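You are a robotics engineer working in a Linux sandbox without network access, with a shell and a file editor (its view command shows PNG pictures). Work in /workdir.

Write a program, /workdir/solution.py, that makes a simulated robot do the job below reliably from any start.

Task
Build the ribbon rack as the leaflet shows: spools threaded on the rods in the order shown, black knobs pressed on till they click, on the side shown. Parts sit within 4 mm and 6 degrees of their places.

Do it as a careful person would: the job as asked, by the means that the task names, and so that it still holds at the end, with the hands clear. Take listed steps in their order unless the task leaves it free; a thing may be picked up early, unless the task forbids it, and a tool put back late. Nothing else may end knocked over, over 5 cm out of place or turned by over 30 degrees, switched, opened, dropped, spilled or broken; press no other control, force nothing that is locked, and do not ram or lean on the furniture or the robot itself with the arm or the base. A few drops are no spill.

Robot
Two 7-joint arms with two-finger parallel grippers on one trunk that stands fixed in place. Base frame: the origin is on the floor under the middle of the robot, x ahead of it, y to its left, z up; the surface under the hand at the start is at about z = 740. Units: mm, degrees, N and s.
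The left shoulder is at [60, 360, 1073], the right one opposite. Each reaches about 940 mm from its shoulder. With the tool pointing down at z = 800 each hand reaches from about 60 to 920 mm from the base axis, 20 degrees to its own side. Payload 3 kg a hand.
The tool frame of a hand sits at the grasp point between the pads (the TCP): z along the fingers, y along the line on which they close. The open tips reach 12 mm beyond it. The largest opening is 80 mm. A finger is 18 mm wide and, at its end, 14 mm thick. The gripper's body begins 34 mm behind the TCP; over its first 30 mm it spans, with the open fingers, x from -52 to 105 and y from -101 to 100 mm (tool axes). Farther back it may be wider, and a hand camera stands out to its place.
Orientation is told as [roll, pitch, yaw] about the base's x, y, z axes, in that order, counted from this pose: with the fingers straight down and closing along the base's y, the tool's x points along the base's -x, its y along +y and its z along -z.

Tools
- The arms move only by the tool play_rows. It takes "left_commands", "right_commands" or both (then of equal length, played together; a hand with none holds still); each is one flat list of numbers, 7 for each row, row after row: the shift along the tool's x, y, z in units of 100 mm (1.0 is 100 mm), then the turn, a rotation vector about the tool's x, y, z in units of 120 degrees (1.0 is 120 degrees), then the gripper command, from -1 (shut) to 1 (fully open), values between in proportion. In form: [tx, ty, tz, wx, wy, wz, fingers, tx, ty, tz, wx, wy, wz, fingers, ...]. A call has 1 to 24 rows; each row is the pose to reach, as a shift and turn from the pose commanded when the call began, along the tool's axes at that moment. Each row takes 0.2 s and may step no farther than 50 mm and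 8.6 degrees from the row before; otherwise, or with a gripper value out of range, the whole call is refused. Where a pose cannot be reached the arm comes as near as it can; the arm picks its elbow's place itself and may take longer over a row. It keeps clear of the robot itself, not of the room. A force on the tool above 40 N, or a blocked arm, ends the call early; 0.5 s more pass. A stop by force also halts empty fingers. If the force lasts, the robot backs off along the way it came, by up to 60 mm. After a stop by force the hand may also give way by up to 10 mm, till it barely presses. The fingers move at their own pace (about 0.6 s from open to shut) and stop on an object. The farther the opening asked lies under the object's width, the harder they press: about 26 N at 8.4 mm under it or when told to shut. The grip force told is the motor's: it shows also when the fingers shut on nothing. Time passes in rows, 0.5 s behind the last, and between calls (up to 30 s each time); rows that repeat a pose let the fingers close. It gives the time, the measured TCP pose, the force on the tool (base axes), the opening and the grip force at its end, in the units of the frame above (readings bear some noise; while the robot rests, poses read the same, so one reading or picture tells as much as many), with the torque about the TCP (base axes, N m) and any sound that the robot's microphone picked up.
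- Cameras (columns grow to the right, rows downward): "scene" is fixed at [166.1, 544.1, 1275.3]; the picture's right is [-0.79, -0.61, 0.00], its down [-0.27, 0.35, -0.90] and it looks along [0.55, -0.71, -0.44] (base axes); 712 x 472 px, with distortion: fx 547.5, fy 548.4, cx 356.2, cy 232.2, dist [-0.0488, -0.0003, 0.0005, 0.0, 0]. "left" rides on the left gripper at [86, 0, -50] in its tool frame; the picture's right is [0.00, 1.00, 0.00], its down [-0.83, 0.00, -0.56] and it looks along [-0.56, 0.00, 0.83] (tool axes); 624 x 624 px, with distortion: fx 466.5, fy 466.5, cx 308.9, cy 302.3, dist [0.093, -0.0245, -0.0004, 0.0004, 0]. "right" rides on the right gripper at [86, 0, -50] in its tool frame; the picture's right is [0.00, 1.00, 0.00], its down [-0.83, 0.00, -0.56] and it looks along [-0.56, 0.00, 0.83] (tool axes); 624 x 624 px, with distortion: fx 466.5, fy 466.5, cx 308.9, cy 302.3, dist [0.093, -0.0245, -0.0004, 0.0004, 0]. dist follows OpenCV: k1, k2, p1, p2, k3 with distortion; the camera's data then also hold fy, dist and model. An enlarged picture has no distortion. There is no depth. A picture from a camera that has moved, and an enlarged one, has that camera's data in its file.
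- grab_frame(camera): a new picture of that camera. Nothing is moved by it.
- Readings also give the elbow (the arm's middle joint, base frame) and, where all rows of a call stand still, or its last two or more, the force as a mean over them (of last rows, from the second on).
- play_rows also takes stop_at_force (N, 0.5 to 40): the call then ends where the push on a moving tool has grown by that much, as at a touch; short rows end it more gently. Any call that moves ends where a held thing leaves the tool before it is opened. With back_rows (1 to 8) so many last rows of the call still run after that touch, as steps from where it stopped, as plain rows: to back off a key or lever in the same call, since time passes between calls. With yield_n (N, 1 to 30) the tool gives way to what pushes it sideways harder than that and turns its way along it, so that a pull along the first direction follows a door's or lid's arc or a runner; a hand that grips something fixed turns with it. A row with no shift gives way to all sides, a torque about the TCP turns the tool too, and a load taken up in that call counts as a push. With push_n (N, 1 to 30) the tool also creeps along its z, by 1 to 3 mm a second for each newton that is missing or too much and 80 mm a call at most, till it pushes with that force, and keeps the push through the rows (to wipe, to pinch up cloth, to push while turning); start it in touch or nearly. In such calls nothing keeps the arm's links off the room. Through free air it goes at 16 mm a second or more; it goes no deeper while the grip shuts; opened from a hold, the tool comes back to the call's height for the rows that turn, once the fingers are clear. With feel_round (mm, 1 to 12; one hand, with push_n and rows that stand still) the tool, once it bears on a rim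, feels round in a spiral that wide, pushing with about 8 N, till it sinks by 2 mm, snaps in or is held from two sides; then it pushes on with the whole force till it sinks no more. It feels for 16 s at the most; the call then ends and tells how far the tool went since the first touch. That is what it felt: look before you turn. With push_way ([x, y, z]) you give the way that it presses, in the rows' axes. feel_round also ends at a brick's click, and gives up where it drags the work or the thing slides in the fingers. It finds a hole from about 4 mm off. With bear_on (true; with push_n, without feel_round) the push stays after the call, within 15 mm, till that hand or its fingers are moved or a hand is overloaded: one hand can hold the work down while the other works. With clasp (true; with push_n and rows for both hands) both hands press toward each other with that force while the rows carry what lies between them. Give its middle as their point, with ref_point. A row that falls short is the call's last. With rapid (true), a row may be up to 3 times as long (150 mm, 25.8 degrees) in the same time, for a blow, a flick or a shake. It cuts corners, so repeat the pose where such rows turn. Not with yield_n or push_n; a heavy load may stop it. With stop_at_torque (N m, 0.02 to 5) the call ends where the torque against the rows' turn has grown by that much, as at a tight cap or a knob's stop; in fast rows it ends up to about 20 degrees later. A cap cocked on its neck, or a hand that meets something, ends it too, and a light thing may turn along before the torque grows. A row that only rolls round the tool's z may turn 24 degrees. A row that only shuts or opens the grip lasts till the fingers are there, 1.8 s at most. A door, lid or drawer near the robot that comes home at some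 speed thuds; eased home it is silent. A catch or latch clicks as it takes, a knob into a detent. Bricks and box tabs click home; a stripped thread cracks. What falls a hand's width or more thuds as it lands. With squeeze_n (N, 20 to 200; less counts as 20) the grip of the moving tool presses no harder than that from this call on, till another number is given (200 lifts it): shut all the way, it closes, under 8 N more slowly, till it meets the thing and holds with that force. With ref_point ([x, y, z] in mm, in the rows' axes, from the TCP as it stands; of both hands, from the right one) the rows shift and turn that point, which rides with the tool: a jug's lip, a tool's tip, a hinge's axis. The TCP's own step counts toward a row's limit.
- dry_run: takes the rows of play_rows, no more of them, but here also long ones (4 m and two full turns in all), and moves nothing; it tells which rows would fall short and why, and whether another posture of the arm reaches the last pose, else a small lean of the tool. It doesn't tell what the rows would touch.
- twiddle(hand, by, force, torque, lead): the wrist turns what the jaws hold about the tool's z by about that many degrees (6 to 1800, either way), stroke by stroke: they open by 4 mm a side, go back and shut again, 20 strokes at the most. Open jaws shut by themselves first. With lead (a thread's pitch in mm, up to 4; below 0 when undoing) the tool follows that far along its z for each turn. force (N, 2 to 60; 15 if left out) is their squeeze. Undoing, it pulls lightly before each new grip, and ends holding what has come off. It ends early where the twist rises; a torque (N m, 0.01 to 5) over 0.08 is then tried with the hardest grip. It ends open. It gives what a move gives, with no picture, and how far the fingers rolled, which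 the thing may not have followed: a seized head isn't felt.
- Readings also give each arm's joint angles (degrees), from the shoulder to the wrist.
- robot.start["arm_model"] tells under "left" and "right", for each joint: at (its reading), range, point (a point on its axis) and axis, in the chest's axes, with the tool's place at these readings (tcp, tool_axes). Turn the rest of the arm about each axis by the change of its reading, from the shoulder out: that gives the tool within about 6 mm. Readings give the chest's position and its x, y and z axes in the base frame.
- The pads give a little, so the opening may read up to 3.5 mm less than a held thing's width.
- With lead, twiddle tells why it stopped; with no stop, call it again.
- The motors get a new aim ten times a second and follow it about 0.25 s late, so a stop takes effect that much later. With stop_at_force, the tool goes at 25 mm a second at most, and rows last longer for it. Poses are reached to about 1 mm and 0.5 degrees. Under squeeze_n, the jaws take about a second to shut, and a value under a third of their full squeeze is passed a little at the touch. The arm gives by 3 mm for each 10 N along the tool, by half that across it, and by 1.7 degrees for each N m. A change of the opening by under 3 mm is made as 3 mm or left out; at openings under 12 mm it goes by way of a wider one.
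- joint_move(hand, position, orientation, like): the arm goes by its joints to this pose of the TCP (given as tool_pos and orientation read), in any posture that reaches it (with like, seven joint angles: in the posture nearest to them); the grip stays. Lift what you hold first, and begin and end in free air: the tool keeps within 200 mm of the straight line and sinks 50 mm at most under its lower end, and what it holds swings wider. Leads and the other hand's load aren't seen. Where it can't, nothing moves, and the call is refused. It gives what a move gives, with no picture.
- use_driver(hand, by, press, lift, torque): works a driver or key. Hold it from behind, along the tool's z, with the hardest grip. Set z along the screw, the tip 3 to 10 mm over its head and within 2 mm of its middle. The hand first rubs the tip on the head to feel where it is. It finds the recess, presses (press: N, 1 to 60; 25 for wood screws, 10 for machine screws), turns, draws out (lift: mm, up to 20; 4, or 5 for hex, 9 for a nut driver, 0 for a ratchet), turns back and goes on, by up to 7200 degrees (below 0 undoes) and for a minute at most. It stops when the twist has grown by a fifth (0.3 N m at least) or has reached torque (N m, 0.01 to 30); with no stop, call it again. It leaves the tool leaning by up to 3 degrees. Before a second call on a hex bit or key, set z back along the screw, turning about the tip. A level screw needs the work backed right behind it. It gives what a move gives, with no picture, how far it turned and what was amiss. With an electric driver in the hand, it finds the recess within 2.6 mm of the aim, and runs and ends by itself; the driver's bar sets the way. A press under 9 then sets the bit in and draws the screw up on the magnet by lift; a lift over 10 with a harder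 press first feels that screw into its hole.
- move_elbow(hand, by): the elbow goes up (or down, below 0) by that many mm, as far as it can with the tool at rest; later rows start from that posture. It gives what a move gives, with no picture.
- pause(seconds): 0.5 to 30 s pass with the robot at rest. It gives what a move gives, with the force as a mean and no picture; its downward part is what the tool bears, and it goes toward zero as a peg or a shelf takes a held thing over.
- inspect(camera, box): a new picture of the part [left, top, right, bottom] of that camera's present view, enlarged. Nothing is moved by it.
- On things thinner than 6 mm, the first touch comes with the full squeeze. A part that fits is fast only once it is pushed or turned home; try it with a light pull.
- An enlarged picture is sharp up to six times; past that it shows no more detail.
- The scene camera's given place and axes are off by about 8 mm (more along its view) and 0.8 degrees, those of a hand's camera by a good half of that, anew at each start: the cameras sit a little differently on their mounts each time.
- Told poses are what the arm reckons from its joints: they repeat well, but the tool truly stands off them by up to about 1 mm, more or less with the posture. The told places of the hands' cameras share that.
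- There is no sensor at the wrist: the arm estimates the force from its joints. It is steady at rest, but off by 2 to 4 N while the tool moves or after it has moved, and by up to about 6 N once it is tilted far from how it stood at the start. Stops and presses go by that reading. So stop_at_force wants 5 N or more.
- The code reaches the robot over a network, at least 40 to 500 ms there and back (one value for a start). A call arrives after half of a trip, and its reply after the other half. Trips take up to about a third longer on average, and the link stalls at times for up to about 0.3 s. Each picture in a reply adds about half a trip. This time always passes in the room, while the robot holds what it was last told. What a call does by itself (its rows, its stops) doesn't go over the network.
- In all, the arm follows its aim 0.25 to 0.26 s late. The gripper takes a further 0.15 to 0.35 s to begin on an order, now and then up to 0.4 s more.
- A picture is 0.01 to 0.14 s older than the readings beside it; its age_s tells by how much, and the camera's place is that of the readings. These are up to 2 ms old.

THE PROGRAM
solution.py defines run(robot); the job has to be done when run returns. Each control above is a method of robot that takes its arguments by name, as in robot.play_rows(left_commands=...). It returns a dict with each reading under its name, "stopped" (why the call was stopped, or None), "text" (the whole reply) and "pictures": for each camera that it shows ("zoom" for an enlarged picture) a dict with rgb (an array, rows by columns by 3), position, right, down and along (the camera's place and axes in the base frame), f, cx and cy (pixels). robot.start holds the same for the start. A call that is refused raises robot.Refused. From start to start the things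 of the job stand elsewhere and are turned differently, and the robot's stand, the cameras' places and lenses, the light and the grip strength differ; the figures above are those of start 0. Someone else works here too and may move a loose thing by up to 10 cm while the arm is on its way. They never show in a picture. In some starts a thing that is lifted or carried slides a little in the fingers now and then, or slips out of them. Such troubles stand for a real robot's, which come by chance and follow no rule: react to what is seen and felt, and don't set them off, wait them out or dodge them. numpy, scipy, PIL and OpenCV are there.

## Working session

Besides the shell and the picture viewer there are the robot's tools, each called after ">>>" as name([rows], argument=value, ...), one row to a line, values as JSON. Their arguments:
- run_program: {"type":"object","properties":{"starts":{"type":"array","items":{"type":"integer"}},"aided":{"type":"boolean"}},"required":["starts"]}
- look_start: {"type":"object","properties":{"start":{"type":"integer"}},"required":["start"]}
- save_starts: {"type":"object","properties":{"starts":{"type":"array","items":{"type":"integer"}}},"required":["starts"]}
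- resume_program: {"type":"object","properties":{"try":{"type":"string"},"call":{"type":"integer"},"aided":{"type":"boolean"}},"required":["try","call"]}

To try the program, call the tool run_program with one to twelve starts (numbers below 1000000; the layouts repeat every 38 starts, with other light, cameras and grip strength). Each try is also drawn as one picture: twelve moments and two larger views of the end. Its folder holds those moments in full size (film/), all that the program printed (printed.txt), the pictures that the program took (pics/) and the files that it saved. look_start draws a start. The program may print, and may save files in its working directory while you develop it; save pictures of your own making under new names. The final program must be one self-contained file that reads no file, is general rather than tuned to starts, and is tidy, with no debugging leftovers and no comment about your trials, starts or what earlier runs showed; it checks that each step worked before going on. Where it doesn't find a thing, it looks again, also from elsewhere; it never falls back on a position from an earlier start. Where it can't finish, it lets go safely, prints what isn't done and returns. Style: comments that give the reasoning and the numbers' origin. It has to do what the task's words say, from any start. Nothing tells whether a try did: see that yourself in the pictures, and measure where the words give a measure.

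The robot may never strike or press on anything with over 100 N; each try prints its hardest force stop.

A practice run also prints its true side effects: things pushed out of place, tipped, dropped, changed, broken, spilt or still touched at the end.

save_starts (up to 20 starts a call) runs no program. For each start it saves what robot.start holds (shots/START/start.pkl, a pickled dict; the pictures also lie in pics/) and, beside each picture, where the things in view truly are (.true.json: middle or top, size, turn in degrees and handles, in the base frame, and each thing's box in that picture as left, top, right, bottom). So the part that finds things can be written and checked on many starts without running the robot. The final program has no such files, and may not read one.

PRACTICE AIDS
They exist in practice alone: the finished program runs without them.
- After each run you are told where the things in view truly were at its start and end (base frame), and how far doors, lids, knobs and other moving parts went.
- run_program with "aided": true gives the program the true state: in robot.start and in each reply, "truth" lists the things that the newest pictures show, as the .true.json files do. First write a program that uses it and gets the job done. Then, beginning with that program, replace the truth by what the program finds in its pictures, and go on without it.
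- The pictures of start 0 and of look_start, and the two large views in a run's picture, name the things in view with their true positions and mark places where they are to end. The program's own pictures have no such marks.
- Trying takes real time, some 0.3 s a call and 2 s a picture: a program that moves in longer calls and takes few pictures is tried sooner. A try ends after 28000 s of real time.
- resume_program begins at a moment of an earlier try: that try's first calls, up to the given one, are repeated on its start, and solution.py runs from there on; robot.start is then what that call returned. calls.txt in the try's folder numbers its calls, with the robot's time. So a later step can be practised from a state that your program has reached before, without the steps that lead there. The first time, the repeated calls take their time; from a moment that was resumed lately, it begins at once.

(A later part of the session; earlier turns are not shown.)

```bash
cd /workdir; cat src/p5_ways.py; cat ks.py; cat src/dev.py; cat build.py
```

```text
# --------------------------------------------------------------------------
# Ways through the room
# --------------------------------------------------------------------------

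# Roughly how far the hand travels per degree of each joint.
JOINT_LEVERS = np.array([14, 14, 10, 10, 6, 6, 3])
TRAVEL_GAP = 18.0      # the gap kept on the way, where the way's ends have that much


def camera_pose(target, distance, yaw, slant):
    """The tool's pose that has the camera look at the target, slant degrees off straight down."""
    T = hand_pose((0, 0, 0), yaw, slant - 34.2)
    return shift(*(target - carry(T @ CAMERA, (0, 0, distance)))) @ T


def is_free(spare, start, goal):
    """Is there room to spare all along the way on which the joints turn evenly?"""
    length, done = np.abs(goal - start) @ JOINT_LEVERS, 0.0
    while done < length:
        room = spare(start + (goal - start) * done / length)
        if room < 0:
            return False
        done += room + 10
    return True


def shortest_way(stops, passable):
    """The way from stop 0 to stop 1, or None.  Only stretches that it would use are checked."""
    lengths = np.abs(np.array(stops)[:, None] - stops) @ JOINT_LEVERS + 150
    while True:
        before = dijkstra(lengths, indices=1, return_predecessors=True)[1]
        if before[0] < 0:
            return None
        way = [0]
        while way[-1] != 1:
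            way.append(before[way[-1]])
        blocked = next((ends for ends in zip(way, way[1:]) if not passable(*sorted(ends))), None)
        if blocked is None:
            return [stops[i] for i in way[1:]]
        lengths[blocked] = lengths[blocked[::-1]] = np.inf


class Ways:
    """Knows what stands where, and takes the arms past it."""

    def __init__(self, robot):
        self.robot = Link(robot)
        self.arms = left, right = Arm(self.robot, 'left'), Arm(self.robot, 'right')
        left.partner, right.partner = right, left
        self.parts = []
        # Till the mat is seen, keep clear of the room wherever the robot may stand in it.
        self.furniture = [Thing(kind, flat_pose(725, y, MAT_Z, 0))
                          for y in (-150, 70) for kind in ('room', 'unseen')]
        self.bad_ground = []      # where a part that fell would be hard to get back
        self.lane = []            # points that lead between those places
        self.random = np.random.default_rng(0)

    def things(self, *but):
        """All that stands or lies in the room."""
        return [thing for thing in self.furniture + self.parts
                if thing not in but and thing.carrier not in self.arms]

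    def obstacles(self, arm):
        other = arm.partner
        return self.things() + other.hand + ([other.held] if other.held else [])

    def arm_gap(self, arm, joints, things, other_joints):
        """The arm's gap to the things, to the trunk and to the other arm in that posture."""
        centres, radii = arm.balls(joints)
        its_centres, its_radii = arm.partner.balls(other_joints)
        between = np.linalg.norm(centres[:, None] - its_centres, axis=2)
        between -= radii[:, None] + its_radii
        links, hand = slice(0, -HAND_BALLS), slice(-HAND_BALLS, None)
        between[hand, hand] = np.inf      # balls are too coarse for two hands that meet
        return min(clearance(centres[links], radii[links], things), between.min(),
                   (centres[hand, 0] - radii[hand]).min() - TRUNK_FRONT)

    def gap_at(self, arm, joints, things):
        """The gap around the arm, its hand and what that holds."""
        tool = arm.links(joints)[0]
        gap = min(self.arm_gap(arm, joints, things, arm.partner.joints),
                  hand_clearance(tool, arm.gap, things))
        if arm.held:
            gap = min(gap, clearance(carry(tool @ arm.held.place, SKINS[arm.held.kind]), 0, things))
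        return gap

    def route(self, arm, goal, zones, rounds):
        """Postures that lead to the goal without the hand passing over the zones, or None.

        It tries the direct way, then ways over the top, then some rounds of random detours.
        """
        things, start = self.obstacles(arm), arm.joints

        def gaps(joints):
            tcp = arm.links(joints)[0][None, :3, 3]
            return np.array([self.gap_at(arm, joints, things)]
                            + [clearance(tcp, 0, [zone], 100) for zone in zones])

        least = np.minimum([TRAVEL_GAP] + [0] * len(zones), np.minimum(gaps(start), gaps(goal)) - 3)

        def spare(joints):
            return (gaps(joints) - least).min()

        def lifts(joints):
            tool, high = arm.links(joints)[0], max(arm.links(q)[0][2, 3] for q in (start, goal))
            poses = [shift(-back, 0, up) @ tool
                     for back, up in ((0, 60), (30, 130), (60, 200), (120, 120), (140, 250))]
            poses += [pose(tool[:3, :3], (*point[:2], high + up))
                      for point in (self.lane if zones else ()) for up in (0, 45)]
            return [q for q in (arm.follow(joints, T) for T in poses) if q is not None]

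        if is_free(spare, start, goal):
            return [goal]
        stops, more = [start, goal], lifts(start) + lifts(goal) + lifts((start + goal) / 2)
        passable = functools.cache(lambda i, j: is_free(spare, stops[i], stops[j]))
        for _ in range(rounds + 1):
            stops += [q for q in more if arm.within_limits(q) and spare(q) > 0]
            way = shortest_way(stops, passable)
            if way:
                return way
            mixes = self.random.dirichlet([1, 1, 1], 12) @ [start, goal, arm.parked]
            more = mixes + self.random.normal(0, 12, mixes.shape)
        return None

    def travel(self, arm, goal):
        """Take the arm to a posture; with a part in the hand, over good ground if that can be."""
        way = (arm.held and self.route(arm, goal, self.bad_ground, 0)
               or self.route(arm, goal, [], 8))
        if not way:
            raise Trouble(f'no free way for the {arm.side} arm')
        for stop in way:
            start = arm.joints
            # In short stretches joint_move has no cause to leave the way that was checked.
            count = int(np.abs(stop - start) @ JOINT_LEVERS / 1500) + 1
            for k in range(1, count + 1):
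                joints = start + (stop - start) * k / count
                if np.abs(joints - arm.joints).max() > 0.5 and not arm.swing(joints):
                    self.creep(arm, joints)

    def creep(self, arm, goal):
        """Trace a way by straight rows; joint_move refuses some ends near the edge of reach."""
        start, things = arm.joints, self.obstacles(arm)
        count = int(np.abs(goal - start) @ JOINT_LEVERS / 250) + 1
        for k in range(1, count + 1):
            tool = arm.links(start + (goal - start) * k / count)[0]
            joints = arm.follow(arm.joints, tool)
            if joints is None or self.gap_at(arm, joints, things) < 2:
                raise Trouble(f'the {arm.side} arm finds no way on')
            arm.glide(tool, step=25)

    def get_clear(self, arm):
        """Draw the hand back, or lift what it holds, if it is close to something."""
        things = self.obstacles(arm)
        best, way = min(self.gap_at(arm, arm.joints, things), 12), None
        for length in (15, 30, 50, 75):
            lifted, drawn = raised(arm.tool, length), arm.tool @ shift(z=-length)
            for goal in [lifted] if arm.held else [drawn, lifted]:
                joints = arm.follow(arm.joints, goal)
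                gap = -np.inf if joints is None else min(self.gap_at(arm, joints, things), 12)
                if gap > best:
                    best, way = gap, goal
        if way is not None:
            arm.play(way, step=15, stop_at_force=20)

    def free_posture(self, arm, tool):
        """A posture for this pose that touches nothing and is near the present one, or None."""
        things = self.obstacles(arm)
        for joints in arm.choices(tool, arm.joints):
            if self.gap_at(arm, joints, things) > 10:
                return joints
        return None

    def go_to(self, arm, poses):
        """Go to the first of these poses that can be reached.  Tells whether there was one."""
        if not arm.partner.held:
            self.park(arm.partner)
        for tool in poses:
            joints = self.free_posture(arm, tool)
            if joints is not None:
                self.travel(arm, joints)
                return True
        return False

    def park(self, arm):
        if np.abs(arm.joints - arm.parked).max() > 10:
            self.travel(arm, arm.parked)


"""kinematic dry run: no vision, ideal robot"""
import sys,time,off,lib
from lib import *
class Ideal:
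    Refused=ValueError
    def __init__(s,w): s.w=w; s.heard=[]; s.t=0; s.n=0; s.paths=[]
    def reading(s,arm,joints,gap):
        r=dict(arm.reading); T=arm.links(joints)[0]
        r[arm.side+'_joint angles']=list(joints); r[arm.side+'_tool_pos']=T[:3,3]; r[arm.side+'_finger_gap']=gap
        r[arm.side+'_orientation']=roll_pitch_yaw(T); r['stopped']=None
        if arm.held: s.paths.append((arm.held.name,T[:3,3]))
        return r
    def call(s,name,**a):
        s.n+=1; arms={x.side:x for x in s.w.arms}
        if name=='joint_move': arm=arms[a['hand']]; return s.reading(arm,np.array(a['like']),arm.gap)
        if name=='play_rows':
            if a.get('stop_at_force')==FIRM: s.heard.append('snap')
            side='left' if 'left_commands' in a else 'right'; arm=arms[side]; row=np.array(a[side+'_commands'][-7:])
            q=arm.follow(arm.joints,arm.aim@twist(np.r_[row[:3]*100,row[3:6]*120])); gap=(row[6]+1)*40
            if gap==0: gap=s.width if arm.gap>0 and (not arm.held or 1) else 0
            if arm.held and row[6]==-1: gap=arm.gap
            if q is None: r=s.reading(arm,arm.joints,gap); r['stopped']='IDEAL: unreachable'; return r
            return s.reading(arm,q,gap)
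class K(Builder):
    def confirm(s,*a,**k): return True
    def take_stock(s,*a): pass
    def check_hold(s,*a): pass
    def see_rack(s,*a): pass
    def see_on_rod(s,part,rod,place): part.at=rod.at@place
    def shut_on(s,arm,part,grip): s.robot.width=grip.width-.5; super().shut_on(arm,part,grip); s.picks.append((part.name[:3],arm.side[0]))
    def see_in_rack(s,part,base,place):
        turns=(50,-50,90,-90,20,-20) if part.kind=='side' else (0,45,-45,90,-90,20)
        n=len(list(itertools.islice(s.views_of(part.middle,230,np.add(turns,heading(base.at[:3,0]))),2)))
        if n<2: s.notes.append(f'views{n}')
    def seek(s,part): raise Trouble('astray '+part.name)
Arm.look=lambda s:None
Arm.wait=lambda s,t:None
def make(s,seed=None,verbose=False):
    lib.log=(lambda *a:print(*a) if not a[0].startswith('  ') else None) if verbose else (lambda *a:None)
    w=off.make(s); w.__class__=K; w.robot=Ideal(w); w.picks=[]; w.notes=[]; w.robot.width=0
    for a in w.arms: a.robot=w.robot; a.note(w.robot.reading(a,a.parked,80))
    rng=np.random.default_rng(s if seed is None else seed)
    for p in list(w.astray):
        while True:
            at=resting(p.kind,carry(w.mat.at,(rng.uniform(-215,80),rng.uniform(-360,360),0)),rng.uniform(0,360))
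            if clearance(carry(at,SKINS[p.kind]),0,w.above_ground())>15: break
        w.regain(p,at)
    return w
def play(w,first=0,last=99,steps=None):
    for k,(name,step,args) in enumerate(steps or w.steps(),1):
        if first<k<=last and not name.startswith('check'):
            t=time.process_time(); n=len(w.picks)
            try: step(*args)
            except Trouble as e: w.notes.append(f'FAIL {name}: {e}'); return False
            t=time.process_time()-t; n=len(w.picks)-n
            if t>25 or n>1 or (n and k==1): w.notes.append(f'{name[4:]}:{"+".join(a+b for a,b in w.picks[len(w.picks)-n:])},{t:.0f}s')
    for a in w.arms: w.park(a)
    return True
if __name__=='__main__':
    for s in map(int,sys.argv[1:]):
        w=make(s,verbose=len(sys.argv)==2); t=time.process_time(); ok=play(w)
        print(s,ok,w.robot.n,f'{time.process_time()-t:.0f}s',' | '.join(w.notes),flush=True)
import pickle as _pk, os as _os, time as _time
np.set_printoptions(precision=2, suppress=True, linewidth=200)
_LOG = [None]
def log(*a):
    if _LOG[0] is None: _LOG[0] = open('log.txt', 'a', buffering=1) if 'runs' in _os.getcwd() else False
    print(*a, file=_LOG[0] or None)
def extras(r):
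    ex = {k: v for k, v in r.items() if not k.startswith(('left_', 'right_', 'chest', 'left joints', 'right joints')) and k not in ('t', 'text', 'truth', 'pictures') and v is not None and not k.startswith('stopped in')}
    if 'stopped' in ex: ex['stopped'] = ex['stopped'][:110]
    return ex or ''

def draw(view, matches, scale=1, crop=False):
    from PIL import Image, ImageDraw
    im = np.clip(view.image, 0, 255); im = (im / 255) ** 0.75 * 255
    im = Image.fromarray(im.astype(np.uint8)); im = im.resize((im.width * scale, im.height * scale), Image.BICUBIC); d = ImageDraw.Draw(im)
    allp = []
    for e in matches:
        if not len(e.points): continue
        ok = (e.weights > 0.5) & (np.abs(e.misses) < 1.5)
        for p, g in zip((e.pixels + 0.5) * scale, ok):
            d.rectangle([p[0] - .7, p[1] - .7, p[0] + .7, p[1] + .7], fill=(0, 255, 0) if g else (255, 0, 255))
        p = (e.pixels.mean(0) + .5) * scale; allp.append(e.pixels * scale)
        d.text(tuple(p), f'{e.thing.name[:6]} {e.support:.2f}', fill=(255, 255, 0), stroke_width=1, stroke_fill=(0, 0, 0), font_size=13)
    if crop and allp:
        P = np.vstack(allp); c = (P.min(0) + P.max(0)) / 2; h = (P.max(0) - P.min(0)).max() / 2 + 20
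        im = im.crop((int(c[0] - h), int(c[1] - h), int(c[0] + h), int(c[1] + h)))
    return im

_N = [0]
def save_view(arm, reply):
    _N[0] += 1; _TRUTH[0] = reply.get('truth')
    c = dict(reply['pictures']['zoom']); c['rgb'] = cv2.imencode('.png', np.asarray(c['rgb']))[1]
    c.update(tool=arm.tool, gap=arm.gap, side=arm.side, mount=arm.mount.copy(), truth=reply.get('truth'), call=_PRE[0] + getattr(arm.robot.robot, '_n', 0) - 1,
             reading={k: v for k, v in reply.items() if k not in ('pictures', 'truth')}, held=arm.held and (arm.held.kind, arm.held.name, arm.held.place), partner=(arm.partner.tool, arm.partner.gap))
    _pk.dump(c, open(f'v{_N[0]:03d}.pkl', 'wb'))
    d = untwist(arm.tool @ inv(arm.aim)); log(f'  view v{_N[0]:03d} call', c['call'], 'seen-aim', (arm.tool[:3, 3] - arm.aim[:3, 3]).round(2), d[3:].round(2))
class FakeArm:
    def __init__(s, side): s.mount = np.zeros(6); s.side = side; s.held = None
    hand = property(lambda s: hand_things(s.tool, s.gap))
def load_view(f, arms=None):
    c = _pk.load(open(f, 'rb')); c['rgb'] = cv2.imdecode(c['rgb'], 1)
    arm = FakeArm(c['side']) if arms is None else arms.setdefault(c['side'], FakeArm(c['side']))
    if arms is None: arm.mount = c['mount']
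    arm.tool, arm.gap = c['tool'], c['gap']
    arm.partner = FakeArm('x'); arm.partner.tool, arm.partner.gap = c.get('partner', (shift(z=3000), 80))
    v = View(arm, c); v.raw = c
    return v

_PRE = [0]
def checkpoint(w, name):
    link = w.robot; n = w.ncalls = _PRE[0] + link.robot._n - 1
    w.robot = None
    for a in w.arms: a.robot = None; a.reading = {k: v for k, v in a.reading.items() if k != 'pictures'}
    _pk.dump(_plain(w), open(f'state_{name}.pkl', 'wb'))
    w.robot = link
    for a in w.arms: a.robot = link
    log('CHECKPOINT', name, 'call', n, 't', max(a.reading['t'] for a in w.arms), 'clock', round(_time.time() - _T0))
_T0 = _time.time()
def _plain(w):
    import io
    class P(_pk.Pickler):
        def persistent_id(s, o):
            return o.__name__ if isinstance(o, type) and o.__name__ in globals() and o.__module__ == __name__ else None
    b = io.BytesIO(); P(b).dump(w.__dict__); return b.getvalue()
def restore(cls, robot, path, pre=None):
    import io
    class U(_pk.Unpickler):
        def persistent_load(s, n): return globals()[n]
    w = cls.__new__(cls); w.__dict__.update(U(io.BytesIO(_pk.load(open(path, 'rb')))).load()); w.robot = robot = robot and Link(robot)
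    _PRE[0] = pre or getattr(w, 'ncalls', 0)
    for a in w.arms:
        a.robot = robot
        if not hasattr(a, 'aim'): a.aim = a.tool
    return w
_TRUTH = [None]
def truth_of(arm, word):
    return [(t['name'][-9:], t['centre'], t['yaw'], t['tilt']) for t in _TRUTH[0] or [] if any(x in t['name'] for x in word.split())]
def go_on(robot, path, first, last=99, pre=None):
    w = restore(Builder, robot, path, pre)
    w.sides_in_order = lambda: w._order
    steps = w.steps(); del w.sides_in_order
    for k, (name, step, args) in enumerate(steps, 1):
        if first < k <= last:
            w.persist(step, *args); checkpoint(w, k)
    return w
import sys,glob,re
mode=sys.argv[1] if len(sys.argv)>1 else 'dev'
src=''.join(open(f).read() for f in sorted(glob.glob('/workdir/src/p*.py')))
dev=src+'\n'+open('/workdir/src/dev.py').read()
open('/workdir/lib.py','w').write(dev)
if mode=='final':
    out=''.join(l for l in src.splitlines(True) if not l.rstrip().endswith('#DBG')).rstrip()+'\n'
elif mode=='lib': sys.exit()
else: out=dev+''.join('\n'+open(f).read() for f in sys.argv[2:])
open('/workdir/solution.py','w').write(out)
```

```bash
cd /workdir; cat src/p6_stock.py
```

```text
# --------------------------------------------------------------------------
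# Keeping track of the parts
# --------------------------------------------------------------------------

GROUND = ('mat', 'bench')
# A label's colour over that of the card around it, which takes the light and the cast out.
LABELS = {'red': (0.88, 0.27, 0.36), 'orange': (1.07, 0.74, 0.47), 'yellow': (1.10, 1.14, 0.65),
          'green': (0.36, 0.83, 0.56), 'teal': (0.30, 0.93, 1.19), 'blue': (0.28, 0.46, 1.21),
          'purple': (0.52, 0.31, 1.09), 'pink': (1.11, 0.87, 1.35), 'white': (1.16, 1.34, 1.77),
          'black': (0.20, 0.22, 0.28)}
# How far from where it was seen a part may be taken up again, as x, y, z and turns about them.
# Spools and knobs may lean over the mat's edge.
SPREADS = {'base': (4, 4, 0.7, 0.2, 0.2, 2), 'rail': (9, 4, 1, 1, 1, 2),
           'spool': (4, 4, 2, 6, 6, 0.01), 'knob': (3, 3, 3, 4, 12, 0.01),
           'side': (2, 2, 1, 1, 0.3, 0.5), 'rod': (2, 2, 1, 1.5, 1.5, 0.01),
           'loaded rod': (3, 3, 3, 2, 2, 0.01), 'layout': (4, 4, 4, 0.4, 0.4, 1)}
# The share of edges borne out: a part in plain view has over 0.8, a look-alike up to 0.7.
SURE, LIKELY = 0.78, 0.55
FALLEN = 0.62      # for several views together, which never agree quite as well
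# How a fallen part may lie, as (step of yaw, pitches, rolls): level, or else leaning.
ATTITUDES = {'side': [(5, [0], [0, 90, -90]), (6, [0, 10, -10], range(-105, 106, 15))],
             'rail': [(4, [0], [0, 90]), (5, range(8, 49, 8), [0, 90])],
             'spool': [(15, [0, 90], [0]), (20, range(15, 76, 15), [0])],
             'knob': [(15, [0, 92.5, 180], [0]), (20, [50, 70, 115, 135], [0])],
             'loaded rod': [(5, [0, 90], [0]), (5, range(50, 83, 8), [0])]}


def label_colour(view, spool):
    """The name of the colour on the face that the view shows."""
    face = 10 * np.sign(carry(inv(spool.at), view.pose[:3, 3])[2])
    points = [carry(spool.at, ring(radius, face, 48)) for radius in (17, 25.4)]
    shown = view.shows(points[0]) & view.shows(points[1])
    if not shown.any():
        return None
    label, card = (view.colours(view.project(p[shown])[None])[0] for p in points)
    ratio = np.median((label + 5) / (card + 5), 0)
    log('    ratio', ratio)  #DBG
    return min(LABELS, key=lambda name: np.linalg.norm(np.log(ratio / LABELS[name])))


def looks_right(edges, least):
    """Are the edges there, and has the thing the colour that it should?"""
    view, thing = edges.view, edges.thing
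    if edges.support < least:
        return False
    if thing.name in LABELS:
        return label_colour(view, thing) == thing.name
    if thing.kind == 'knob':
        shade = view.colours(edges.pixels[None] * 0.7 + edges.pixels.mean(0) * 0.3)[0]
        return np.median(shade, 0).max() < 0.6 * np.median(view.image)
    if thing.kind == 'rail':
        # Wooden, and unlike a strip of the bench it does not run on beyond its ends.
        def along(*xs):
            return carry(thing.at, [(x, 0, 10) for x in xs]) + (0, 0, 6)

        red, _, blue = view.colour(along(*range(-70, 71, 10)))
        steps = [np.log((view.colour(along(72 * end)) + 10) / (view.colour(along(94 * end)) + 10))
                 for end in (1, -1) if view.shows(along(72 * end, 94 * end)).all()]
        return red > 1.05 * blue and all(np.linalg.norm(step) > 0.15 for step in steps)
    return True


def joint_support(matches):
    """The share of a thing's edges that several views bear out; nothing if they show few."""
    counts = np.array([len(edges.points) for edges in matches])
    if sum(edges.share for edges in matches) < 0.3 * len(matches):
        return 0.0
    return counts @ [edges.support for edges in matches] / counts.sum()


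class Stock(Ways):
    """Finds the parts and keeps their places up to date."""

    def __init__(self, robot):
        super().__init__(robot)
        self.mat = self.base = None
        self.rods = []
        # The parts whose places are not known.
        self.astray = ([Thing('spool', None, colour) for colour in LABELS]
                       + [Thing(kind, None) for kind in ('rail', 'rail', 'knob', 'knob')])

    def named(self, name):
        return [part for part in self.parts + self.astray if part.name == name]

    def lose(self, part):
        part.join(None)
        self.parts.remove(part)
        self.astray.append(part)

    def regain(self, part, at):
        part.at = at
        self.astray.remove(part)
        self.parts.append(part)
        log('   found', part.name, (inv(self.mat.at) @ np.r_[part.middle, 1])[:3].round(1), 'x', part.at[:3, 0].round(2), 'z', part.at[:3, 2].round(2))  #DBG

    def in_the_way(self):
        """What may hide something from a camera."""
        return self.parts + [thing for thing in self.furniture if thing.kind in ('stand', 'holder')]

    def level_at(self, point):
        """The height of the mat, or of the bench beside it."""
        x, y, _ = carry(inv(self.mat.at), point)
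        return MAT_Z if MAT_X[0] < x < MAT_X[1] and MAT_Y[0] < y < MAT_Y[1] else BENCH_Z

    def levelled(self, part):
        """The nearest pose in which the part would rest on the mat, the bench or the base."""
        up = part.at[2, :3]
        if part.kind in BOARDS or abs(up[2]) > 0.7:
            level_up = up * (np.abs(up) == np.abs(up).max())
        else:
            level_up = np.r_[unit(up[:2]), -np.radians(KNOB_DIP) * (part.kind == 'knob')]
        R = part.at[:3, :3] @ Rotation.align_vectors([up], [level_up])[0].as_matrix()
        T = pose(R, part.middle) @ shift(*-middle_of(part.kind))
        levels = [self.level_at(part.middle)]
        if clearance(np.array([(*part.middle[:2], MAT_Z + 9)]), 0, [self.base]) < 0:
            levels = [MAT_Z + BASE_TOP] + [MAT_Z + SLOT_FLOOR] * (part.kind == 'side')
        return raised(T, min(levels - carry(T, SKINS[part.kind])[:, 2].min(), key=abs))

    def rest(self, edges):
        """One view tells height poorly, so a loose part that nearly lies level is taken to."""
        part = edges.thing
        if part.kind not in SKINS or part.carrier or part.witnesses:
            return edges
        twin = Thing(part.kind, self.levelled(part))
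        if not part.is_at(twin.at, 6, 12 if part.kind == 'knob' else 5):
            return edges
        rested = fit(twin, edges.view, [other for other in self.in_the_way() if other is not part],
                     (3, 3, 0.1, 0.1, 0.1, 3), shift(*twin.middle))
        if rested.support < edges.support - 0.2:
            return edges
        part.at, rested.thing = twin.at, part
        return rested

    def spot(self, view, kind):
        """Level parts of this kind that the view shows and that are not known, as matched edges."""
        known = self.in_the_way()
        if kind == 'spool':
            guesses = [[T] for T in Plan(view, MAT_Z + 20).likely_places(kind, 10, [0], 12)]
        elif kind == 'knob':
            guesses = []
            for spot in Plan(view, MAT_Z + 10, known).dark_spots():
                x, y, _ = carry(inv(self.mat.at), spot)
                if BENCH_FRONT - 10 < x < MAT_X[1] and abs(y) < MAT_Y[1] + 30 and len(guesses) < 8:
                    p = [*spot[:2], self.level_at(spot)]
                    guesses.append([resting(kind, p, yaw) for yaw in range(0, 360, 30)]
                                   + [shift(*p), raised(shift(*p), KNOB_LENGTH) @ turn('x', 180)])
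        else:
            plan = Plan(view, MAT_Z + 20, known)
            guesses = [[T] for T in plan.likely_places(kind, 20, np.arange(-90, 90, 2.5), 6)]
        found = []
        for poses in guesses:
            if self.is_taken(Thing(kind, poses[0]), found):
                continue
            fits = [fit(Thing(kind, T), view, known, SPREADS[kind]) for T in poses]
            edges = self.rest(max(fits, key=lambda edges: edges.support))
            log('   spot', kind, edges.thing.middle.round(1), 'support', round(edges.support, 2), 'share', round(edges.share, 2), looks_right(edges, SURE))  #DBG
            if edges.share > 0.6 and looks_right(edges, SURE):
                found += [] if self.is_taken(edges.thing, found) else [edges]
        return sorted(found, key=lambda edges: -edges.support)

    def is_taken(self, thing, found=()):
        """Would the thing lie in another, or off the bench?"""
        others = self.in_the_way() + [edges.thing for edges in found]
        x, y, _ = carry(inv(self.mat.at), thing.middle)
        return (not (BENCH_FRONT - 15 < x < 190 and abs(y) < 560)
                or clearance(thing.middle[None], 0, others) < 3)

    def confirm(self, part, view, spread=None):
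        """Refit a part: True if it is there, False if it is gone, None if the view cannot tell."""
        before = part.at
        edges = self.rest(fit_views(part, [view] + part.witnesses, self.in_the_way(),
                                    SPREADS[part.kind] if spread is None else spread)[0])
        there = looks_right(edges, LIKELY)
        log('   confirm', part.name, 'support', round(edges.support, 2), 'share', round(edges.share, 2), there, 'moved', untwist(inv(before) @ part.at).round(1), 'at', part.middle.round(1))  #DBG
        if not there or len(edges.points) < 30:
            part.at = before
            return False if edges.share > 0.6 else None
        return True

    def take_stock(self, view, *but):
        """Strike off the small parts that are gone from their places, and add those that show."""
        for part in self.things(*but):
            if part.kind in SMALL_PARTS and not part.carrier:
                in_view = Edges(view, part, self.in_the_way()).share > 0.8
                if in_view and self.confirm(part, view) is False:
                    self.lose(part)
        for kind in SMALL_PARTS:
            if any(part.kind == kind for part in self.astray):
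                for edges in self.spot(view, kind):
                    name = label_colour(view, edges.thing) if kind == 'spool' else kind
                    for part in [part for part in self.astray if part.name == name][:1]:
                        self.regain(part, edges.thing.at)

    # ---- the first look round

    def find_mat(self, view):
        """Place the mat by its edges, holders and stands, and with it the room."""
        places = Plan(view, MAT_Z + 6).likely_places('layout', 6, np.arange(-5, 5.5, 1), 4)
        fits = [fit(Thing('layout', T), view, [], SPREADS['layout']) for T in places]
        best = max(fits, key=lambda edges: edges.support * min(edges.share, 0.4), default=None)
        log('   mat', np.round([(e.support, e.share) for e in fits], 2).tolist())  #DBG
        if best is None or best.support < 0.5 or best.share < 0.25:
            return False
        self.lay_out(flat_pose(*best.thing.at[:2, 3], MAT_Z, heading(best.thing.at[:3, 0])))
        return True

    def lay_out(self, M):
        """Set down all that goes with the mat's pose."""
        self.mat = Thing('mat', M)
        self.furniture = ([self.mat] + [Thing(kind, M) for kind in ('bench', 'room', 'cloths')]
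                          + [Thing('stand', M @ shift(y=y)) for y in STANDS]
                          + [Thing('holder', M @ shift(x, y)) for x, y in HOLDERS])
        self.base = Thing('base', M @ shift(x=-20))
        self.rods = [Thing('rod', M @ shift(x, y)) for x, y in HOLDERS]
        self.parts = [self.base, *self.rods] + [Thing('side', M @ shift(y=y)) for y in STANDS]
        self.bad_ground = [Thing('before the mat', M), Thing('over the rack', self.base.at)]
        self.bad_ground[1].join(self.base)
        self.lane = carry(M, [(-200, y, 0) for y in (-140, 0, 140)])
        for arm in self.arms:
            arm.parked = arm.posture_over(M[1, 3] + 420 * arm.outward)

    def find_base(self, view, ahead):
        """Find the base, with what is built on it; of its two like ends, take that lying ahead."""
        base, before, found = self.base, self.base.at, []
        others = [thing for thing in self.in_the_way() if base not in (thing, thing.carrier)]
        plan = Plan(view, MAT_Z + BASE_TOP, others)
        for base.at in plan.likely_places('base', BASE_TOP, ahead + np.arange(-90, 90, 2.5), 6):
            edges = fit(base, view, self.in_the_way(), SPREADS['base'])
            log('   spot base', base.middle.round(1), round(heading(base.at[:3, 0]), 1), 'support', round(edges.support, 2), 'share', round(edges.share, 2))  #DBG
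            if edges.share > 0.25 and edges.support > 0.65:
                found.append((edges.support, base.at))
        base.at = max(found, key=lambda pair: pair[0], default=(0, before))[1]
        return bool(found)

    def calibrate(self, arm, views):
        """Find how the camera sits on the hand: each spool must lie at one place in all views."""
        spools, matches = [], []
        for view in views:
            for edges in self.spot(view, 'spool'):
                name = edges.thing.name = label_colour(view, edges.thing)
                same = [spool for spool in spools if spool.name == name
                        and np.linalg.norm(spool.middle - edges.thing.middle) < 25]
                spools += [] if same else [edges.thing]
                # Keep the matched points where they are on the spool as it was first seen.
                edges.thing = (same or [edges.thing])[0]
                matches.append(edges)
        for _ in range(2):
            guesses = []
            for spool in spools:
                if angle_between(spool.at[:3, 2], Z_AXIS) < 3:
                    spool.at = shift(*spool.middle[:2], MAT_Z + SPOOL_HEIGHT / 2)
                    guesses.append(Guess(spool, (9, 9, 0.5, 0.3, 0.3, 0.01)))
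                else:
                    guesses.append(Guess(spool, (9, 9, 5, 5, 5, 0.01)))
            adjust(guesses, matches, arm)
            log('  calibrated', arm.side, arm.mount, [round(float(np.median(np.abs(e.misses))), 2) for e in matches])  #DBG
            # A spool that was moved between two views does not fit, and is left out.
            matches = [edges for edges in matches if np.median(np.abs(edges.misses)) < 1]
        return len(matches) - len({edges.thing for edges in matches}) >= 4

    def overviews(self, arms):
        """Pictures of the middle of the mat, and of each arm's own half from several sides."""
        for arm, (x, y, distance, yaw, slant) in itertools.product(arms, (
                (-135, 20, 390, 0, 20), (-80, 270, 350, 0, 24), (-70, 270, 330, -50, 30),
                (-70, 270, 320, 60, 30), (-100, 280, 230, 20, 20))):
            targets = carry(self.mat.at, [(x - back, y * arm.outward, 0) for back in (0, 30, 60)])
            poses = [camera_pose(target, distance, yaw * arm.outward, slant) for target in targets]
            if not arm.held and self.go_to(arm, poses):
                yield arm.look()

    def first_look(self):
        """Find the mat, set up both cameras and take stock."""
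        left, right = self.arms
        for arm, x, y in ((left, 640, -40), (right, 640, -40), (left, 660, 60), (right, 660, -140)):
            if self.go_to(arm, [camera_pose(np.array([x, y, MAT_Z]), 410, 0, 20)]):
                if self.find_mat(arm.look()):
                    break
        else:
            raise Trouble('the mat with the kit is nowhere to be seen')
        views = {}
        for arm in (arm, arm.partner):
            views[arm] = list(self.overviews([arm]))
            if not self.calibrate(arm, views[arm]):
                raise Trouble(f'the {arm.side} camera sees too few spools to be set up')
        self.find_mat(views[arm][0])
        # The rack is built with its tall end to the back or, on a crosswise base, to the right.
        if not any(self.find_base(view, -45) for view in views[left] + views[right]):
            raise Trouble('the base is nowhere to be seen')
        for pair in itertools.zip_longest(views[left], views[right]):
            for view in filter(None, pair):
                self.take_stock(view)

    # ---- parts that have fallen or were moved

    def nearest_arms(self, point):
        return sorted(self.arms, key=lambda arm: np.linalg.norm(arm.tool[:3, 3] - point))

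    def views_of(self, point, distance, yaws, slants=(45, 35)):
        """Pictures of a point from aslant, along those of these headings that an arm manages."""
        for arm, yaw in itertools.product(self.nearest_arms(point), yaws):
            poses = [camera_pose(point, distance, yaw, slant) for slant in slants]
            if not arm.held and self.go_to(arm, poses):
                yield arm.look()

    def guesses(self, part, views, centre):
        """Lists of poses that a fallen part may have, those that are cheapest to find first."""
        yield list(part.haunts.values())
        ground = [thing for thing in self.things() if thing.kind != 'room']
        # It may also have slid under something that stands out from the rack or a rod.
        reliefs = [Relief(centre, things)
                   for things in (ground, [thing for thing in ground if not thing.carrier])]
        for step, pitches, rolls in ATTITUDES[part.kind]:
            attitudes = [turn('z', yaw) @ turn('y', pitch) @ turn('x', roll) for yaw, pitch, roll
                         in itertools.product(range(0, 360, step), pitches, rolls)]
            for relief in reliefs:
                yield [T for view in views
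                       for T in relief.likely_poses(view, part.kind, attitudes, 6)]

    def refine(self, part, views, at):
        """Fit a twin of the part to the views, starting from this pose."""
        twin = Thing(part.kind, at, part.name)
        for spread in ((4, 4, 4, 5, 5, 4), (1.5, 1.5, 1.5, 1.5, 1.5, 1.5)):
            matches = fit_views(twin, views, self.in_the_way(), spread)
        return matches

    def right_way_round(self, part, views, matches):
        """A rail differs from its upturned self only by the notches, a rod by its knob's colour."""
        at = matches[0].thing.at
        upturned = at @ shift(*2 * middle_of(part.kind)) @ turn('x', 180)
        if part.kind == 'rail':
            return max(matches, self.refine(part, views, upturned), key=joint_support)
        if part.kind == 'loaded rod':
            head, knob = (sum(view.colour(carry(T, ring(5, 7))).sum() for view in views)
                          for T in (at, upturned))
            matches[0].thing.at = at if knob < head else upturned
        return matches

    def hunt(self, part, centre):
        """Look from three sides for a part that may lie anyhow near this point."""
        centre = np.array([*centre[:2], MAT_Z + 20])
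        views = list(itertools.islice(
            self.views_of(centre, 310, (0, 65, -65, 35, -35, 100, -100), (30, 20, 40)), 3))
        for view in views:
            self.take_stock(view)
        for count, poses in enumerate(self.guesses(part, views, centre)):
            if part not in self.astray or len(views) < 2:
                break
            fits = [self.refine(part, views, T) for T in poses]
            for matches in sorted(fits, key=joint_support, reverse=True):
                twin = matches[0].thing
                log('   hunt', part.name, twin.middle.round(), 'z', twin.at[:3, 2].round(2), round(joint_support(matches), 2), [(round(e.support, 2), round(e.share, 2), looks_right(e, LIKELY)) for e in matches], self.is_taken(twin))  #DBG
                if joint_support(matches) < FALLEN:
                    break
                if (any(looks_right(edges, LIKELY) for edges in matches)
                        and (count == 0 or not self.is_taken(twin))):
                    self.regain(part, self.right_way_round(part, views, matches)[0].thing.at)
                    part.witnesses = [] if part.is_at(self.levelled(part), 3, 3) else views
                    break

    def seek(self, part):
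        """Find a part that is astray: where it was last, else anywhere on the mat."""
        if part.at is not None:
            self.hunt(part, part.middle)
        views = self.overviews(self.arms)
        while part in self.astray and part.kind in SMALL_PARTS and (view := next(views, None)):
            self.take_stock(view)
        tiles = carry(self.mat.at, box((-170, -10), (-290, -100, 100, 290), (0,)))
        if part.at is not None:
            tiles = sorted(tiles, key=lambda centre: np.linalg.norm(centre - part.middle))
        for centre in tiles:
            if part in self.astray:
                self.hunt(part, centre)
```

```bash
cd /workdir; sed -n 1,290p src/p7_handling.py
```

```text
# --------------------------------------------------------------------------
# Grips
# --------------------------------------------------------------------------

AWKWARD = 7.5       # a grip's cost; plain ones cost under 4, those at the edge of reach up to 7


@dataclass(eq=False)
class Grip:
    cost: float
    tool: np.ndarray      # the hand's pose in the part's frame
    opening: float
    width: float          # the part's, between the pads

    @property
    def for_letting_go(self):
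        """The fingers need to open less when they begin on the part."""
        return replace(self, opening=min(self.opening, self.width + 7))


def reaching_down(x, tips, yaw, lean):
    """The hand over (x, 0), with its fingertips' lowest corner at this height."""
    depth = 12 * np.cos(np.radians(lean)) + 9 * abs(np.sin(np.radians(lean)))
    return hand_pose((x, 0, tips + depth), yaw, lean)


def side_grips():
    """On solid wood with the palm clear of the tall end, best over the centre of gravity.

    A side that lies on its face can only be taken across its low end, from foot to shoulder.
    """
    grips = [Grip(cost + abs(lean) / 15, hand_pose(point, 0, lean), 34, 12)
             for cost, point in ((0, (13, 0, 93)), (4, (49, 0, 101)))
             for lean in (0, 10, 20, -10, -20, -30)]
    for (cost, x, width), roll, yaw, lean, tips in itertools.product(
            ((0, -19, 69.3), (2, -45, 66)), (90, -90), (0, 180), (0, 20, -20, 40, -40), (2, 5)):
        tool = shift(z=width / 2) @ turn('x', roll) @ reaching_down(x, tips - 6, yaw, lean)
        grips.append(Grip(AWKWARD + cost + abs(lean) / 20 + tips / 2, tool, OPEN, width))
    return grips


def rail_grips():
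    """Best taken toward its end under the camera, which then shows whether it has slid.

    The fingertips stay 2 mm above the mat.  The other grips only serve to get a rail out of
    a tight place (by its top edge, near an end, with the hand keeled over) or when it has toppled.
    """
    grips = []
    for x, lean, keel, (opening, tips) in itertools.product(
            (-12, 0, -28, 15, 30, -45, 45, -70, 70), (0, 14, 26, -15, -30, -42), (0, 12, -12),
            ((28, 2), (20, 2), (24, 14.2))):
        makeshift = (tips > 2) + (keel != 0) + (abs(x) > 30)
        cost = abs(lean) / 20 + abs(x + 12) / 20 + 3 * (x > 0) + (opening < 26)
        tips += abs(keel) / 12 * (1.5 + opening / 10)
        if not (keel and lean not in (0, -30)):
            tool = shift(z=tips) @ turn('x', keel) @ reaching_down(x, 0, 0, lean)
            grips.append(Grip(cost + AWKWARD * makeshift, tool, opening, 12))
    for (roll, width, height), x, lean, spare in itertools.product(
            ((90, 20, 12), (-90, 20, 12), (180, 12, 20)), (45, -45, 0, 72, -72),
            (0, 20, -20, -40), (16, 8)):
        tool = shift(z=10) @ turn('x', roll) @ reaching_down(x, 2 - height / 2, 0, lean)
        cost = AWKWARD + abs(lean) / 20 + abs(abs(x) - 45) / 15 + (spare < 10)
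        grips.append(Grip(cost, tool, width + spare, width))
    return grips


def spool_grips():
    """Across the rim, the fingertips 2.5 mm above its lower face.

    The steep leans turn a spool that has landed on its edge flat again.
    """
    return [Grip(abs(lean) / 25 + (opening < 70) + 3 * (abs(lean) > 30),
                 reaching_down(0, 2.5 - SPOOL_HEIGHT / 2, 90, lean), opening, 2 * SPOOL_RADIUS)
            for lean in (0, 12, 22, -15, -30, -45, -60, -75) for opening in (74, 65)]


def knob_grips():
    """Across the head, as deep as the ground allows, from any angle to the knob's axis.

    A lying knob has to be turned upright; at 50 degrees both ends of the way share that turn.
    A grip on its two ends only serves to get it out of a tight place.
    """
    grips = [Grip(abs(abs(angle) - 50) / 40 + (angle < 0) + (opening < 36) + (depth - 2.5) / 8,
                  shift(z=8) @ turn('z', 90) @ turn('y', -angle) @ shift(z=-depth), opening, 24)
             for angle in range(-170, 181, 10) for opening in (40, 32) for depth in (2.5, 4.5, 6.5)]
    for yaw, lean, tips in itertools.product((0, 180), (0, 20, -20, -40), (-9, -3)):
        tool = shift(z=KNOB_LENGTH / 2) @ turn('x', 90) @ reaching_down(0, tips, yaw, lean)
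        grips.append(Grip(AWKWARD + abs(lean) / 20 + (tips > -9), tool, 42, KNOB_LENGTH))
    return grips


def rod_grips():
    """Across the spools near the middle; held by an end, a loaded rod droops out of the pads.

    Best with a pad on two spools, which keeps the rod from tilting in their holes.
    """
    return [Grip(cost + abs(abs(lean) - 90) / 20 + (lean > 0) + depth / 4 + (opening < 70),
                 hand_pose((0, 0, z), 90, lean) @ shift(z=-depth), opening, 2 * SPOOL_RADIUS)
            for cost, z in ((0, 92), (0.3, 72), (2.5, 112), (2.5, 52))
            for lean in (-90, -75, -60, -105, 90, 75, 105) for depth in (1, 5)
            for opening in (72, 65)]


GRIPS = {kind: sorted(grips(), key=lambda grip: grip.cost) for kind, grips in (
    ('side', side_grips), ('rail', rail_grips), ('spool', spool_grips), ('knob', knob_grips),
    ('loaded rod', rod_grips))}
ROLLS = {'knob': (0, 15, -15), 'spool': (0, 20, -20), 'loaded rod': (0, 20, -20, 35, -35, 48, -48)}


def likenesses(kind, at):
    """The poses that a part at this one cannot be told from, each with a cost for gripping so.

    Grips on round parts close along x, so on a lying part x is best kept level.
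    """
    if kind in BOARDS:
        return [(0, at)] if kind == 'side' else [(0, at), (0, at @ turn('z', 180))]
    axis = at[:3, 2]
    if abs(axis[2]) > 0.7:
        axes = [-axis if kind == 'spool' and axis[2] < 0 else axis]
        spins = [(0, spin) for spin in range(0, 360, 15)]
    else:
        axes = [axis, -axis] if kind == 'spool' else [axis]
        spins = [(abs(roll) / 30, roll + half) for roll in ROLLS[kind] for half in (0, 180)]
    return [(cost, axis_pose(at[:3, 3], axis) @ turn('z', spin))
            for cost, spin in spins for axis in axes]


# --------------------------------------------------------------------------
# Choosing a grip
# --------------------------------------------------------------------------

HOVER = 75.0        # this far back from a grip, the camera looks right at it
CLOSE = 40.0        # and from here the fingertips are still above the parts that lie flat
LIFT = 35.0         # clears a stand, a holder and the parts that lie flat

# How an arm gets to a part and away with it: its posture drawn back along the fingers, its
# posture with the part lifted, and the shift that lifts it.
Station = namedtuple('Station', 'cost back above lift')
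Choice = namedtuple('Choice', 'cost part at arm grip station', defaults=[None] * 5)


def hand_gap(tool, end, opening, things):
    """The hand's least gap to the things, up to 15 mm, on the straight way from a grip."""
    gap = 15.0
    for share in (0, 0.2, 0.4, 0.7, 1):
        if gap > 0:
            gap = min(gap, hand_clearance(blend(tool, end, share), opening, things))
    return gap


def fingers_gap(tool, opening, things):
    """The same for the way along the fingers."""
    return hand_gap(tool, tool @ shift(z=-HOVER), opening, things)


class Grasping(Stock):
    """Finds the grips that serve at both ends of a part's way."""

    def __init__(self, robot):
        super().__init__(robot)
        self.failed = []      # the tool's poses in the grips that went wrong

    def above_ground(self, *but):
        return [thing for thing in self.things(*but) if thing.kind not in GROUND]

    def station(self, arm, part, at, grip, rise, extra=(), other_joints=None):
        """Can the arm grip the part at this pose, coming along the fingers, and lift it?"""
        tool, around = at @ grip.tool, self.above_ground(part) + [*extra]
        ground = [thing for thing in self.furniture if thing.kind in GROUND]
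        itself = Thing(part.kind, at)
        if tool[2, 2] > 0.3 or hand_clearance(tool, grip.opening, ground + [itself]) < 1.2:
            return None
        postures = list(arm.choices(tool, arm.joints, 3))
        gap_in = fingers_gap(tool, grip.opening, around) if postures else 0
        if gap_in < 2:
            return None
        lifts = [shift(z=rise)]
        # Under the ledge, or at the edge of reach, a free part may yet come out along the fingers.
        slanting = tool[:3, 2] * rise / min(tool[2, 2], -0.5)
        if all(clearance(itself.skin + share * slanting, 0, around) > 2 for share in (0, 0.5, 1)):
            lifts.append(shift(*slanting))
        other_joints = arm.partner.parked if other_joints is None else other_joints
        for detour, lift in enumerate(lifts):
            gap = min(gap_in, hand_gap(tool, lift @ tool, grip.width, around))
            for joints in postures if gap > 2 else ():
                way = [joints] + [arm.follow(joints, end)
                                  for end in (tool @ shift(z=-HOVER), lift @ tool)]
                if all(q is not None and self.arm_gap(arm, q, ground + around, other_joints) > 8
                       for q in way):
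                    cost = np.mean([arm.awkwardness(q) for q in way]) + 3 * (1 - gap / 15) ** 2
                    return Station(cost + detour + self.mistrust(tool), *way[1:], lift)
        return None

    def mistrust(self, tool):
        """A grip like one that has failed costs more, so that another is tried."""
        changes = [untwist(inv(tool) @ failed) for failed in self.failed]
        return 2.5 * sum(np.abs(change).max() < 20 for change in changes)

    def best_station(self, arm, part, grip, places, rise, limit=np.inf, extra=()):
        """The easiest of some places (cost, pose) for a part so held, if any is under the limit."""
        best = Choice(limit)
        for cost, at in sorted(((cost + more, at) for cost, place in places
                                for more, at in likenesses(part.kind, place)),
                               key=lambda place: place[0]):
            station = cost < best.cost - 0.3 and self.station(arm, part, at, grip, rise, extra)
            if station and cost + station.cost < best.cost:
                best = Choice(cost + station.cost, part, at, arm, grip, station)
        return best if best.arm else Choice(np.inf)

    def placing(self, part, places, rise):
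        """A function that tells what it costs an arm to bring the part there with a grip."""
        return functools.cache(lambda arm, grip: self.best_station(
            arm, part, grip.for_letting_go, places, rise).cost)

    def best_grip(self, part, onward, extra=()):
        """The easiest way to take the part, given the cost of going on with each grip."""
        best = Choice(np.inf)
        for grip, arm in itertools.product(GRIPS[part.kind], self.arms):
            taking = self.best_station(arm, part, grip, [(grip.cost, part.at)], LIFT, best.cost,
                                       extra)
            if taking.arm and taking.cost + onward(arm, grip) < best.cost:
                best = taking._replace(cost=taking.cost + onward(arm, grip))
        return best

    def counter_grips(self, part, arm, grip, placing):
        """How the other hand could take a board so held and place it, as (grip, likeness)."""
        for other, (_, like) in itertools.product(GRIPS[part.kind], likenesses(part.kind, shift())):
            tool = like @ other.tool
            if (other.cost < AWKWARD
                    and fingers_gap(tool, other.opening, hand_things(grip.tool, grip.width)) > 5
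                    and fingers_gap(grip.tool, grip.opening, hand_things(tool, other.width)) > 5
                    and placing(arm.partner, other) < np.inf):
                yield other, like

    def best_meeting(self, giver, placing):
        """Where in mid-air a board is best passed on: the giver's posture, the taker's choice.

        The choice's pose counts from the board's own, which may yet change a little.
        """
        part, taker, things = giver.held, giver.partner, self.things()
        grips = list(itertools.islice(self.counter_grips(part, giver, giver.grip, placing), 5))
        posture, best = None, Choice(np.inf)
        # Low and beside the rack is best, in case it falls again.
        for (cost, y, z), yaw, roll in itertools.product(
                ((0, 230, 130), (0, -230, 130), (1, 200, 210), (1, -200, 210), (3, 0, 250)),
                range(0, 360, 30), range(0, 360, 45)):
            at = (self.mat.at @ flat_pose(-130, y, z, yaw) @ turn('x', roll)
                  @ shift(*-middle_of(part.kind)))
            tool = at @ inv(part.place)
            for joints in giver.choices(tool, giver.joints, 2) if tool[2, 2] < 0.2 else ():
                own = cost + giver.awkwardness(joints)
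                if (own > best.cost or self.gap_at(giver, joints, things) < 15
                        or giver.follow(joints, tool @ shift(z=-HOVER)) is None):
                    continue
                for grip, like in grips:
                    station = self.station(taker, part, at @ like, grip, 0,
                                           hand_things(tool, giver.gap), joints)
                    total = own + grip.cost + placing(taker, grip) + (station or Choice(np.inf)).cost
                    if total < best.cost:
                        posture, best = joints, Choice(total, part, like, taker, grip, station)
        return posture, best

    def free_places(self, part, keep_out=()):
        """Where the part could lie on the mat, as (cost, pose), roomy places first."""
        around, places = self.above_ground(part) + [*keep_out], []
        # One hand cannot turn a board over, so it stays the way up that it is or was taken.
        up = -inv(part.place)[:3, 2] if part.carrier in self.arms else part.at[2, :3]
        roll = 90 * round(heading(up[:0:-1]) / 90) if part.kind in BOARDS else 0
        yaws = {'spool': [0], 'rail': range(0, 360, 30)}.get(part.kind, range(0, 360, 45))
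        for x, y in itertools.product(range(-190, 60, 26), range(-338, 339, 26)):
            p = carry(self.mat.at, (x, y, 0))
            for yaw in yaws if clearance(p[None] + [0, 0, 10], 0, around) > 25 else ():
                at = resting(part.kind, p, yaw, roll)
                points = carry(at, SKINS[part.kind][::3])
                gap = clearance(points, 0, around, 60)
                outermost = points[[*points[:, :2].argmin(0), *points[:, :2].argmax(0)]]
                if gap > 10 and all(self.level_at(point) == MAT_Z for point in outermost):
                    places.append((4 * (1 - gap / 60) + np.linalg.norm(p - part.middle) / 300, at))
        return sorted(places, key=lambda place: place[0])


# --------------------------------------------------------------------------
# Picking up and putting down
# --------------------------------------------------------------------------

TOUCH = 10.0        # N; well over what the arm's force reading errs by while it moves
TRIES = 8


class Handling(Grasping):
```

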